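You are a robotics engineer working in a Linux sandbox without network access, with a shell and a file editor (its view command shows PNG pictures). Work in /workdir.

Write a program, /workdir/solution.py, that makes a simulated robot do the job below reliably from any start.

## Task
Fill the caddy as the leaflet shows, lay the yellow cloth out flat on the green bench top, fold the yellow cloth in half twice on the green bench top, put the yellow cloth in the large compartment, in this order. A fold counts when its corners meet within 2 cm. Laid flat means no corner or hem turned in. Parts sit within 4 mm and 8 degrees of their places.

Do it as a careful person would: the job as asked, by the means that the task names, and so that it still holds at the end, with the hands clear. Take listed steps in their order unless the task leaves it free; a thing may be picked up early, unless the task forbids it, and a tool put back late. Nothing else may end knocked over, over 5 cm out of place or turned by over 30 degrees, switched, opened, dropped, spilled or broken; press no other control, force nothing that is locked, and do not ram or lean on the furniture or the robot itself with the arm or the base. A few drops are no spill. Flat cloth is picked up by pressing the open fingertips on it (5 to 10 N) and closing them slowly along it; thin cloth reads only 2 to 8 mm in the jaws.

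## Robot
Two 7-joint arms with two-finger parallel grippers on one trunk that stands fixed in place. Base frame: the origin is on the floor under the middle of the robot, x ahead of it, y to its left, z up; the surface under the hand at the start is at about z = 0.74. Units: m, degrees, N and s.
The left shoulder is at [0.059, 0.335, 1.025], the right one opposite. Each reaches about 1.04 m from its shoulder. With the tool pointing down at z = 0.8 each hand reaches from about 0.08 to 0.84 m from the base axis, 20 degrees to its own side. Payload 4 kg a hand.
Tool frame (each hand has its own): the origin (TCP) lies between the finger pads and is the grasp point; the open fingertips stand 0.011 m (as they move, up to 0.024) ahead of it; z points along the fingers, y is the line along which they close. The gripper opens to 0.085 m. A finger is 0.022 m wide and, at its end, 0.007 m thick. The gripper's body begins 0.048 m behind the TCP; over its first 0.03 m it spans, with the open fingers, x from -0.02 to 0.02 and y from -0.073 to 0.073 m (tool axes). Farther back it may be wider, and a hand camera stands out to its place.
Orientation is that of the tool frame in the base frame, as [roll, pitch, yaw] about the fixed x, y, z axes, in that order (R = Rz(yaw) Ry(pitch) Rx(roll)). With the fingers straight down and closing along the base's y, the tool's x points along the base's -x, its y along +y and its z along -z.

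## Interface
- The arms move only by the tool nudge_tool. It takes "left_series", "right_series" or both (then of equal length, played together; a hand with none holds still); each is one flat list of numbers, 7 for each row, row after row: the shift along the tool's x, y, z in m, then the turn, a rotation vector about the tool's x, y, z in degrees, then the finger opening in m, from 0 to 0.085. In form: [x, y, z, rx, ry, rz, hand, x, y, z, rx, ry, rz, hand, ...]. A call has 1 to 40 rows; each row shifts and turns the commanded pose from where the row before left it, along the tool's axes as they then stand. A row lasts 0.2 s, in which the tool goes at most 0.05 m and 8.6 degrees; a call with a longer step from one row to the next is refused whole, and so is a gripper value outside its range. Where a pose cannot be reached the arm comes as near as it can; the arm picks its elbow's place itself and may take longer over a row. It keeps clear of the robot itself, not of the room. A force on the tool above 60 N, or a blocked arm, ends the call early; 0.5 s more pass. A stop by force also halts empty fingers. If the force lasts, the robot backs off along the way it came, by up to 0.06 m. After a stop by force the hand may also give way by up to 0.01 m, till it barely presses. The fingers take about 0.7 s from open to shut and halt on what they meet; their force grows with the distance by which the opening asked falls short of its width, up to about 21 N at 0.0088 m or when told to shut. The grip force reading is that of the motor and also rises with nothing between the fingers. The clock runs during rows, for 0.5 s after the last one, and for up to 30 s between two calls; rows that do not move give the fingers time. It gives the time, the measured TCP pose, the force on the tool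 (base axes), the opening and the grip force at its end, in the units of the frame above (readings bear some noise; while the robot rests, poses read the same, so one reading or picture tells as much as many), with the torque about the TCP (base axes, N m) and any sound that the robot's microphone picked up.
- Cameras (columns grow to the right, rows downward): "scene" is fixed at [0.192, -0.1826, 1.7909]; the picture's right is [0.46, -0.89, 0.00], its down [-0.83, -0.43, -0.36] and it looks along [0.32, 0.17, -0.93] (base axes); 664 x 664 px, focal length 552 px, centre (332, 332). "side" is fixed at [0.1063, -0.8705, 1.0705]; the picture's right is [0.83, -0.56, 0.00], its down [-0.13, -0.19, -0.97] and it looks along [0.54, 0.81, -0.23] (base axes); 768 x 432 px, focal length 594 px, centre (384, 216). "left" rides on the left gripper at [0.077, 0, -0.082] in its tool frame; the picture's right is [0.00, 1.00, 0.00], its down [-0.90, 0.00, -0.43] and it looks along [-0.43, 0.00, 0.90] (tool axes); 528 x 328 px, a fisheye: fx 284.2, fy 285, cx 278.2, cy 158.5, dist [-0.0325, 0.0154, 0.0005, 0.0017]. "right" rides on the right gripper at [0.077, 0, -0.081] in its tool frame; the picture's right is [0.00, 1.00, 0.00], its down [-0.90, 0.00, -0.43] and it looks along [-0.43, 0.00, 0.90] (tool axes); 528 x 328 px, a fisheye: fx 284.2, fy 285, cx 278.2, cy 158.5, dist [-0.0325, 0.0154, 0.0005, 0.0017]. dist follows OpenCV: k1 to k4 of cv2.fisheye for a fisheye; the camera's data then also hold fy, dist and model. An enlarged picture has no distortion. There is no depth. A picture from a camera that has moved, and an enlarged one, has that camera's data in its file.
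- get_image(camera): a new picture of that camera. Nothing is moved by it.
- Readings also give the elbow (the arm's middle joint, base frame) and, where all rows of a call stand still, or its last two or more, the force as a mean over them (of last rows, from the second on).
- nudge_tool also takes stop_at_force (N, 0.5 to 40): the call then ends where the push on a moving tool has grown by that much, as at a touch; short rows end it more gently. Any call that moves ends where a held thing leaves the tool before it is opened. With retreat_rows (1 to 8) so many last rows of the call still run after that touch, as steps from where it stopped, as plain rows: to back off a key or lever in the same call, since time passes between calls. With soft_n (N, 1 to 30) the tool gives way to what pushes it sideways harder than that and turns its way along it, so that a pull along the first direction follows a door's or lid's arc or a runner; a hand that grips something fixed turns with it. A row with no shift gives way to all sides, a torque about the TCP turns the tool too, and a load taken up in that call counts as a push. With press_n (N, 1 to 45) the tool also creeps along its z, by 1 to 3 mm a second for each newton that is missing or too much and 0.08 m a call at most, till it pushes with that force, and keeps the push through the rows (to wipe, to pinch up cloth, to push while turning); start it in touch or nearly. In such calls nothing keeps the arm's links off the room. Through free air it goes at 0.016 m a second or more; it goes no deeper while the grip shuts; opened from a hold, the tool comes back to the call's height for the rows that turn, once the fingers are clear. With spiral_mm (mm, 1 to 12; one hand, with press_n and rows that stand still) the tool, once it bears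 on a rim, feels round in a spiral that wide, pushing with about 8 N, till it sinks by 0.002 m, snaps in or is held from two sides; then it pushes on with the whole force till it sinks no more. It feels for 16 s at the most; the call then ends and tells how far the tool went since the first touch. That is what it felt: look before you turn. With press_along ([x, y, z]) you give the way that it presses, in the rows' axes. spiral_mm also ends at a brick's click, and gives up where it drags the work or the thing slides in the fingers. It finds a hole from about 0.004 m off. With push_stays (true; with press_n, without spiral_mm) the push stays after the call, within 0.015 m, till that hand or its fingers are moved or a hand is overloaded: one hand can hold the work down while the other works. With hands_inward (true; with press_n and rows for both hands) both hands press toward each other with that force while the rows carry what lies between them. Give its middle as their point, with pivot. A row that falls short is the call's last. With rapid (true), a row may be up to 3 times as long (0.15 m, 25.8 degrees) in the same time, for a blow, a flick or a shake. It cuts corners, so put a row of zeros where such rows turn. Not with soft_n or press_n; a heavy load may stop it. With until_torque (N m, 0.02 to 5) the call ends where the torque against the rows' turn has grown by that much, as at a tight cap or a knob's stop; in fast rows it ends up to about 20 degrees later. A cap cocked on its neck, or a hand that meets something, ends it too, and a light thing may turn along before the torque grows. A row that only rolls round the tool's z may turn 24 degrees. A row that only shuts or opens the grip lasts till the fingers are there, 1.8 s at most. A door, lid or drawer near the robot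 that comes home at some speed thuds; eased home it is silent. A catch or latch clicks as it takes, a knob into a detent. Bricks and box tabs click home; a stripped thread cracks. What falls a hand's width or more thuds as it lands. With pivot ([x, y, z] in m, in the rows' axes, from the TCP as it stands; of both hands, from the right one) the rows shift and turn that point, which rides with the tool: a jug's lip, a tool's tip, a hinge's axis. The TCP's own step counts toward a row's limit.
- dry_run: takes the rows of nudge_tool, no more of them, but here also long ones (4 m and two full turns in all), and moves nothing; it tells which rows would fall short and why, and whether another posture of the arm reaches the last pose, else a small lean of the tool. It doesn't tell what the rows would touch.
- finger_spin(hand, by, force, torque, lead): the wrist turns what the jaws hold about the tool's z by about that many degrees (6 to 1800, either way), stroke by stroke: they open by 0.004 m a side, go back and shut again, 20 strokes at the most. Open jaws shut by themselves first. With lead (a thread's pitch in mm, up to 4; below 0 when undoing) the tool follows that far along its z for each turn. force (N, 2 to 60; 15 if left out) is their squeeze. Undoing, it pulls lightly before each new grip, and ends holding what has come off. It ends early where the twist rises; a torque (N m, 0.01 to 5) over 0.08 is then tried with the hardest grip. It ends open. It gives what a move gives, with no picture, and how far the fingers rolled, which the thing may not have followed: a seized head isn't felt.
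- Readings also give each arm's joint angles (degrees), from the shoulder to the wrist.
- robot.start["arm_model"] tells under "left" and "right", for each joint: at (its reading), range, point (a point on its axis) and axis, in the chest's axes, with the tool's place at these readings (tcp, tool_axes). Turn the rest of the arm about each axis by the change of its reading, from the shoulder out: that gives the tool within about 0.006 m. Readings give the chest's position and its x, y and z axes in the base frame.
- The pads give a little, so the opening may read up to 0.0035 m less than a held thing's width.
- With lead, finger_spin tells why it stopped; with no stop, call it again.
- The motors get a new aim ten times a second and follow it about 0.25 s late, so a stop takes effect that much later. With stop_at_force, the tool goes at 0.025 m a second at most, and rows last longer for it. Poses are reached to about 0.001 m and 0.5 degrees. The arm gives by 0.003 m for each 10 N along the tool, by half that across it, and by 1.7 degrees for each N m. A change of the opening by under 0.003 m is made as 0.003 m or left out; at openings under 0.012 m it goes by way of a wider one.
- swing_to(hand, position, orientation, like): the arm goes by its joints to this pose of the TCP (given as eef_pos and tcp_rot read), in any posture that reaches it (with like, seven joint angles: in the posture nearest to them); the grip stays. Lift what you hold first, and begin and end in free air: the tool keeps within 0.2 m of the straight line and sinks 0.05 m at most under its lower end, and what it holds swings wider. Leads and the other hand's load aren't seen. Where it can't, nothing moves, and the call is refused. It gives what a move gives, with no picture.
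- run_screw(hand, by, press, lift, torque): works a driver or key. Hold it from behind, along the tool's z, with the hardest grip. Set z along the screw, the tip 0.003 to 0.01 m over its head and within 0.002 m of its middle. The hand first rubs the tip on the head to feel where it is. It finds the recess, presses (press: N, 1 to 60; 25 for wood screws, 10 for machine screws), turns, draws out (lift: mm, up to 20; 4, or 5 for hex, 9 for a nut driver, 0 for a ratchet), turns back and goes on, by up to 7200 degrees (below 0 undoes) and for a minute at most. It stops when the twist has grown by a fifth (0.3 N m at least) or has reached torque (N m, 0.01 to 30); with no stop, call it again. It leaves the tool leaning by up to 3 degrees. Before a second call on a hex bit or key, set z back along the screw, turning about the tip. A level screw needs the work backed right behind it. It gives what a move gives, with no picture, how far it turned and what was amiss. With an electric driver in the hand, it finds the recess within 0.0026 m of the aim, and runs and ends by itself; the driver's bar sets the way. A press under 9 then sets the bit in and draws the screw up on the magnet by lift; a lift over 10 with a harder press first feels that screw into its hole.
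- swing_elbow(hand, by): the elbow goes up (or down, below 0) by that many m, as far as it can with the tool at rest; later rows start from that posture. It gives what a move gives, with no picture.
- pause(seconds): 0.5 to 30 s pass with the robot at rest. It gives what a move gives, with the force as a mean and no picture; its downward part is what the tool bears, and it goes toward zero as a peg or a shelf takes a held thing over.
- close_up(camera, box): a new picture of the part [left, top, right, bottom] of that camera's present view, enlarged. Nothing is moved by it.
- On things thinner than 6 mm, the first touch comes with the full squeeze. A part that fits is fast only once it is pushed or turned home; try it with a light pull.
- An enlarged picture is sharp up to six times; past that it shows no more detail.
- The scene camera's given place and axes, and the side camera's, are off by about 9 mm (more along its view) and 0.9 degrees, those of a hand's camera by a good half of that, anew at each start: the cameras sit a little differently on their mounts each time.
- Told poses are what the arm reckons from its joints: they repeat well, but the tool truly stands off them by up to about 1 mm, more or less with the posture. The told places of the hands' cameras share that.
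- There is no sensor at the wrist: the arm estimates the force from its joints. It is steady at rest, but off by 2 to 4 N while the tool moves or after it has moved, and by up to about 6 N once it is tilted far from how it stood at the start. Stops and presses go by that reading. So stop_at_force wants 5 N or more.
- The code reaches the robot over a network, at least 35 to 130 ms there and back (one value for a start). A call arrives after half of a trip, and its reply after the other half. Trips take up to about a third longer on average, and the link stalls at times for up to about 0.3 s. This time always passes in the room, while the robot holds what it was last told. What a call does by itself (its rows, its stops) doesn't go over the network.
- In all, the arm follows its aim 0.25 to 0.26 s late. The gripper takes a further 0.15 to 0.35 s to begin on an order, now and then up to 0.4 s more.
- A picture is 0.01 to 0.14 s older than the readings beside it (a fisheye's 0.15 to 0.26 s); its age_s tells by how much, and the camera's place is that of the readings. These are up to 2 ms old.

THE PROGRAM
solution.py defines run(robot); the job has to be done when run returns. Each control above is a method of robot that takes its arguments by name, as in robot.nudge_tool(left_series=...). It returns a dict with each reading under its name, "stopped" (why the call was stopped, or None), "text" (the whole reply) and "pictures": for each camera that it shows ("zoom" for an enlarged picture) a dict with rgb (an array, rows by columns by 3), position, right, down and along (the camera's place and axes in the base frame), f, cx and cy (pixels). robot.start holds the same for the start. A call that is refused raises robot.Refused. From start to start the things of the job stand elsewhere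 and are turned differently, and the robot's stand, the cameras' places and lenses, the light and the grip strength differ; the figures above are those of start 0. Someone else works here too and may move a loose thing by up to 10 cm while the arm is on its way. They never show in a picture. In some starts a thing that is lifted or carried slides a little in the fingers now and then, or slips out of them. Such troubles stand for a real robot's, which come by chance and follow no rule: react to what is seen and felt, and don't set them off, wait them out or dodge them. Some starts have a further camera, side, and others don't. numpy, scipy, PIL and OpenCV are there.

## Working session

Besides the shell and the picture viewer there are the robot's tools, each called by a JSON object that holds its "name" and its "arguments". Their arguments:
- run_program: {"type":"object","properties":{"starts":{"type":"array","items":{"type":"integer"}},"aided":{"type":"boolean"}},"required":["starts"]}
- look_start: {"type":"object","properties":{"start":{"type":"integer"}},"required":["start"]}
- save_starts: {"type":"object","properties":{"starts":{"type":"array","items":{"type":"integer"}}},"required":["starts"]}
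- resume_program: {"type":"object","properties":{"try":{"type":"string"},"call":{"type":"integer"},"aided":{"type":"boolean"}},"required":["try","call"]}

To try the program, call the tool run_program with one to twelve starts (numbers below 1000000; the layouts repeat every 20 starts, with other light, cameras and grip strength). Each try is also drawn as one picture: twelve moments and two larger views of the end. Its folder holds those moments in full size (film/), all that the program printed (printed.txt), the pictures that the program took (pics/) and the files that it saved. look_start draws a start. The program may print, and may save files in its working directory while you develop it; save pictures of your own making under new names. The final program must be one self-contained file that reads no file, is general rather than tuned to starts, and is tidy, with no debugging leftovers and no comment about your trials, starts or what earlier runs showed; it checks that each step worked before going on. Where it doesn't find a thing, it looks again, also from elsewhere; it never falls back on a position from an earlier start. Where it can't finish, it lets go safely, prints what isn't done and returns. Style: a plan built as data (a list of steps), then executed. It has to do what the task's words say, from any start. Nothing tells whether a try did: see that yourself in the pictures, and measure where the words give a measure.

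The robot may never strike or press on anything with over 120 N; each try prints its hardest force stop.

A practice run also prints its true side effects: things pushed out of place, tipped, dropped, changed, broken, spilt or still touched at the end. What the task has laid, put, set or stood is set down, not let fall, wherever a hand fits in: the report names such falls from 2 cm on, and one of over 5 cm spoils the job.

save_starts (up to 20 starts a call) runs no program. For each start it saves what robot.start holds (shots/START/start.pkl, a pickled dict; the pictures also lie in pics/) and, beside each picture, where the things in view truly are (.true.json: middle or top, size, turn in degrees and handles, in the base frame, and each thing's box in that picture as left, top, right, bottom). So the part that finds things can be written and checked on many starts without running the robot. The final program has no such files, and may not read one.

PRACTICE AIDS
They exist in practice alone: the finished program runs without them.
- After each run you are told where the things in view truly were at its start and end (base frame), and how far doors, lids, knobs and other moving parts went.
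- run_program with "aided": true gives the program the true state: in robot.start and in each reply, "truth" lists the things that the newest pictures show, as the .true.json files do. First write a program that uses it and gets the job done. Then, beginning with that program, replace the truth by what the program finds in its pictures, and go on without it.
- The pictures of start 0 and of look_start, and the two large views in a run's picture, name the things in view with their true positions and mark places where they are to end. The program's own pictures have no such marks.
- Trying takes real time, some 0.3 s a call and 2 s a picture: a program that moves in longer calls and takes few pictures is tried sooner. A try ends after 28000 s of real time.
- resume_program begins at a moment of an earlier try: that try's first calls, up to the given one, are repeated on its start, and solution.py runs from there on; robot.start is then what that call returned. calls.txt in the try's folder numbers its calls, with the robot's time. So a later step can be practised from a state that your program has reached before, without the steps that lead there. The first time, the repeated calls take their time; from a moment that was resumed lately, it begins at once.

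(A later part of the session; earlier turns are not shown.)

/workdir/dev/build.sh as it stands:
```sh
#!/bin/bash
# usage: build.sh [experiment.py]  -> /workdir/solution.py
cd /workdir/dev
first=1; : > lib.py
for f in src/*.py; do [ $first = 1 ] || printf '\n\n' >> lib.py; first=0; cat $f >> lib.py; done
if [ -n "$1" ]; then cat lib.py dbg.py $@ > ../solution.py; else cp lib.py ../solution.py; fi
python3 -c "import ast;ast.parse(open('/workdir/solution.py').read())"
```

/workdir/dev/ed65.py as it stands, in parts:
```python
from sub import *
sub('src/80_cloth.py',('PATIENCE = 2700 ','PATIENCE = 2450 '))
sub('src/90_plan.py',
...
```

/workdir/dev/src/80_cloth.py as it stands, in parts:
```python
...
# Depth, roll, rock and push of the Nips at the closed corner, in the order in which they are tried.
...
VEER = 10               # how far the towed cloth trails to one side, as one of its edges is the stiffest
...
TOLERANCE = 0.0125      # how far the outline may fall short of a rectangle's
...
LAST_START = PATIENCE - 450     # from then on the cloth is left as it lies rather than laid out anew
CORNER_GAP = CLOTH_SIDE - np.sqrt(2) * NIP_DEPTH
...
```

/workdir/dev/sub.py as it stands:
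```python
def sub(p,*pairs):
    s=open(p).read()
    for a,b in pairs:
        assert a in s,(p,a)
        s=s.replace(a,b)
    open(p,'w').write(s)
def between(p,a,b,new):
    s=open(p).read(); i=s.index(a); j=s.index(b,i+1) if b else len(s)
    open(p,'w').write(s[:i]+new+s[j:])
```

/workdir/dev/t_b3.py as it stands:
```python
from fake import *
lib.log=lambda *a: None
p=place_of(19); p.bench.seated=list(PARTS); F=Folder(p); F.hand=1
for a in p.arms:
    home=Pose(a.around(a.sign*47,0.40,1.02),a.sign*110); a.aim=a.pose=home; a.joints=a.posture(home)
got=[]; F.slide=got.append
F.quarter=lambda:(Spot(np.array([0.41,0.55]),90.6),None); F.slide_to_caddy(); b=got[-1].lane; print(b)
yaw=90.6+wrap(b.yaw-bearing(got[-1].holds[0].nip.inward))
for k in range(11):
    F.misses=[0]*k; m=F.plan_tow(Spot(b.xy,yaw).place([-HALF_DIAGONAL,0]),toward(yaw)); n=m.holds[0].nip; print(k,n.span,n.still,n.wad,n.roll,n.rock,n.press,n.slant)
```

View /workdir/runs/164_start210/film.png

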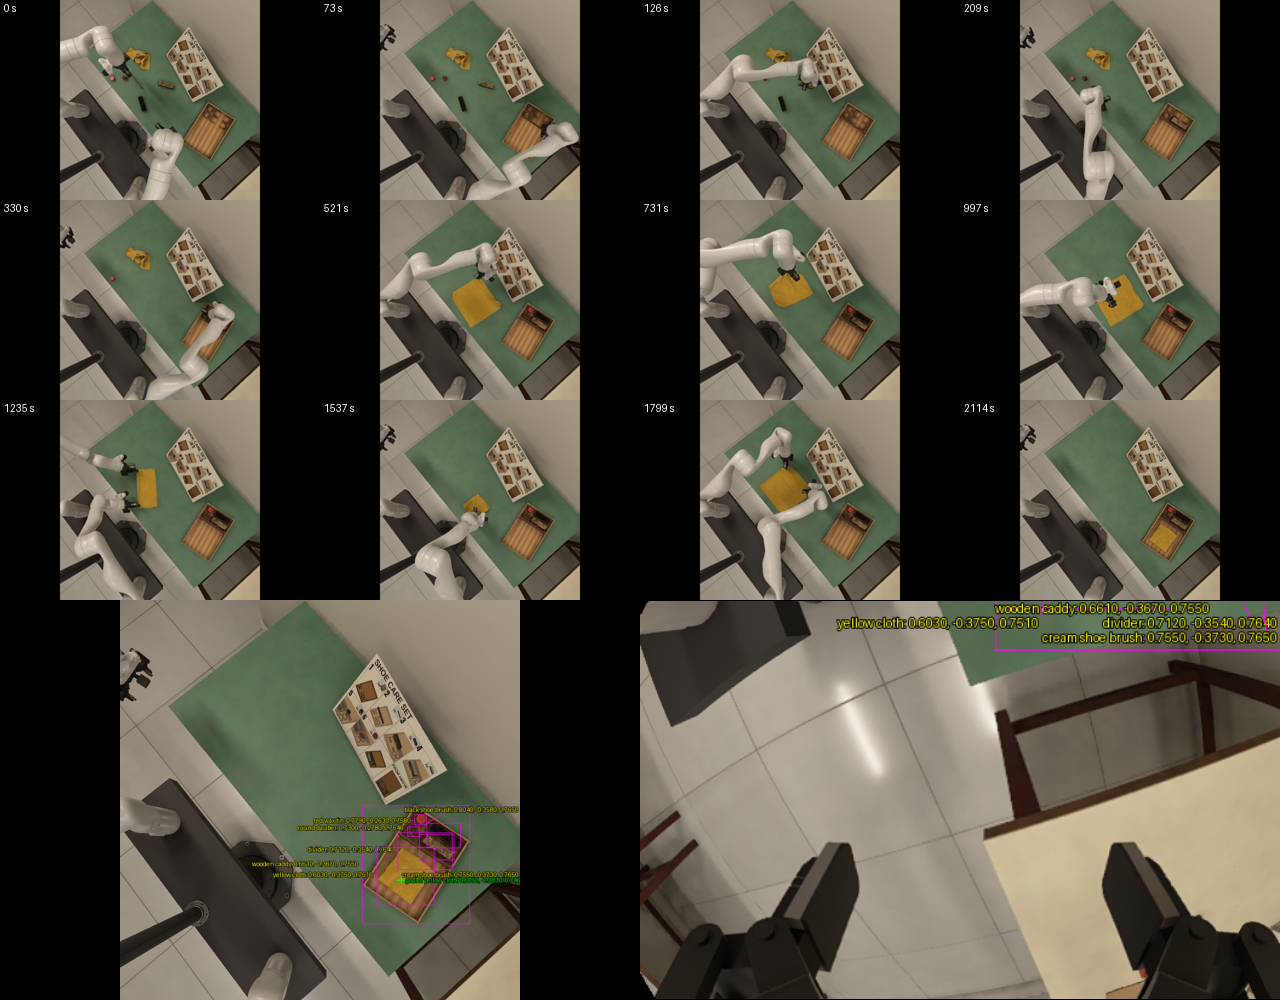

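```bash
cd /workdir/dev; cat > ed66.py <<'EOF'
from sub import *
sub('src/80_cloth.py',
('((0.036, 2, 8, 12), (0.03, 0, 0, 9), (0.042, 2, 7, 12), (0.034, 3, 0, 15), (0.032, 1, 11, 10))','((0.036, 2, 8, 12), (0.034, 3, 0, 15), (0.039, 2, 8, 12), (0.042, 2, 7, 12))'),
('PATIENCE = 2450 ','PATIENCE = 8000 '),
('PATIENCE - 450     #','PATIENCE - 1500    #'))
EOF
python3 ed66.py; python3 final.py; ./build.sh; python3 t_b3.py; cp clean.py ../solution.py; diff solution_0812.py ../solution.py; diff ../runs/164_start200/solution.py solution_0812.py && echo tested-version-matches; mkdir -p /tmp/iso && cp ../solution.py /tmp/iso/ && (cd /tmp/iso && python3 -c "import solution as s; print(s.PATIENCE, s.LAST_START, [p.name for p in s.PLAN])"); grep -n -i "open(\|pickle\|truth\|trial\|debug\|todo\|start [0-9]\|run [0-9]\|earlier\|log(" ../solution.py | head; echo; grep -n "# " ../solution.py | grep -v "# ----" | cut -c1-170
```

```text
undefined set()
unused defs []
unused globals []
unused imports []
unused attrs set()
unused local over_nips {'opening'}
unused local over_nips {'opening'}
long [] 2815
Spot(xy=array([0.4288, 0.0179]), yaw=153.36562955487238)
0 0.047 1.0 (np.float64(0.0034), 0.014) 2 8 12 8
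1 0.045 1.0 (np.float64(0.0034), 0.014) 3 0 15 8
2 0.05 1.0 (np.float64(0.0034), 0.014) 2 8 12 8
3 0.053000000000000005 1.0 (np.float64(0.0034), 0.014) 2 7 12 8
4 0.047 1.0 (np.float64(0.0031666666666666666), 0.014) 2 8 12 8
5 0.045 1.0 (np.float64(0.0029333333333333334), 0.014) 3 0 15 8
6 0.05 1.0 (np.float64(0.0027), 0.014) 2 8 12 8
7 0.053000000000000005 1.0 (np.float64(0.0024666666666666665), 0.014) 2 7 12 8
8 0.047 1.0 (np.float64(0.0022333333333333333), 0.014) 2 8 12 8
9 0.045 1.0 (np.float64(0.002), 0.014) 3 0 15 8
10 0.05 1.0 (np.float64(0.002), 0.014) 2 8 12 8
2162c2162
< TOWING_NIPS = ((0.036, 2, 8, 12), (0.03, 0, 0, 9), (0.042, 2, 7, 12), (0.034, 3, 0, 15), (0.032, 1, 11, 10))
---
> TOWING_NIPS = ((0.036, 2, 8, 12), (0.034, 3, 0, 15), (0.039, 2, 8, 12), (0.042, 2, 7, 12))
2166,2167c2166,2167
< PATIENCE = 2450         # seconds after which the job is given up
< LAST_START = PATIENCE - 450     # from then on the cloth is left as it lies rather than laid out anew
---
> PATIENCE = 8000         # seconds after which the job is given up
> LAST_START = PATIENCE - 1500    # from then on the cloth is left as it lies rather than laid out anew
tested-version-matches
8000 6500 ['look over the bench', 'put the divider in its place', 'put the cream brush in its place', 'put the black brush in its place', 'put the dauber in its place', 'put the red tin in its place', 'lay the cloth out flat', 'fold the cloth in half', 'fold the cloth in half again', "smooth the cloth's hems", "smooth the cloth's corners down", 'slide the cloth toward the caddy', 'put the cloth in the large compartment', 'see that it lies within the walls', 'take the hands clear']
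708:        red, green, blue = np.log(cv2.GaussianBlur(self.tint, (0, 0), blur) + haze).transpose(2, 0, 1)
1788:        return 7.0 + np.log([max(shade) + 0.01, max(*sheen, 0.0) + 0.02, wavy + 0.002]) @ (0.7, 1.36, 0.86)

147:# Balls (x, y, z, radius in the tool frame) that stand for the fingers, the gripper, its camera and the wrist.
571:# Edges of the wide open finger pad on the tool's +y side: two ends in mm, the brighter side, samples.
860:    colour: tuple           # of its top
861:    underside: tuple        # the colour of its foot
862:    seat: tuple             # x, y and turn of its place in the caddy
863:    rim: float              # height of what it has to go between
864:    tips: float             # height of the fingertips above its foot when it is held
865:    gauge: float            # the opening when it is held
866:    body: tuple             # length, width, corner radius, lower and upper height
868:    quarters: int = 0       # how many quarter turns it has fallen over
869:    doubt: float = 0.0      # how unsure the gauge is
992:        self.spots, self.seated = {}, []        # the parts that stand on the bench, and those that are in their places
1504:        self.caddy_stays = False        # whether a second look found the caddy where it was
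1843:THINNEST = 0.0009           # the least opening with cloth between the fingers
1862:    wad: tuple = (THINNEST, 0.025)  # the openings that tell of a good hold
1863:    floor: float = 0.0              # height of what the cloth lies on
1864:    roll: float = 0.0               # how far the fingers lean to point inward
1865:    rock: float = 0.0               # how much farther they lean once shut
1866:    press: float = 8.0              # the push on the fingertips
1913:    hang: float             # length of what trails from the fingers
1916:    face: int = 1           # -1 lays it other face up, so that the creases of the pinch curl up and can be wiped out
1917:    hoist: bool = False     # whether it has to hang clear before it is carried off
1918:    lift: float = 0.033     # how far the fingers rise as they are drawn off it
1941:    spares: tuple = ()      # Moves with the same Holds, in other lanes
2040:        self.barred = []                # the Moves that the arms turned out not to manage
2154:OVERHANG, JUT = 0.025, 0.04                 # how far its end and its open corner are slid over the bench's end
2155:BITE, ASIDE, SWING = 0.019, 0.03, 0.028     # where its end is held, and how far that swings out as it is turned over
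2161:# Depth, roll, rock and push of the Nips at the closed corner, in the order in which they are tried.
2163:VEER = 10               # how far the towed cloth trails to one side, as one of its edges is the stiffest
2165:TOLERANCE = 0.0125      # how far the outline may fall short of a rectangle's
2166:PATIENCE = 8000         # seconds after which the job is given up
2167:LAST_START = PATIENCE - 1500    # from then on the cloth is left as it lies rather than laid out anew
2169:# For cloth in so many layers: the least and the most that its outline measures when it lies neatly.
2197:        self.last = None                # the Move by which it was laid
2198:        self.closed = None              # the way from its middle to the side or corner that its folds have closed
2199:        self.hand = 0                   # 1 or -1, for the two mirror images in which it can lie folded twice
2200:        self.misses = []                # where the fingers got no hold since it was laid
2201:        self.wiped = []                 # the Lacks that were wiped since then
2768:    goes: int = 1           # how often it is tried in a row
```

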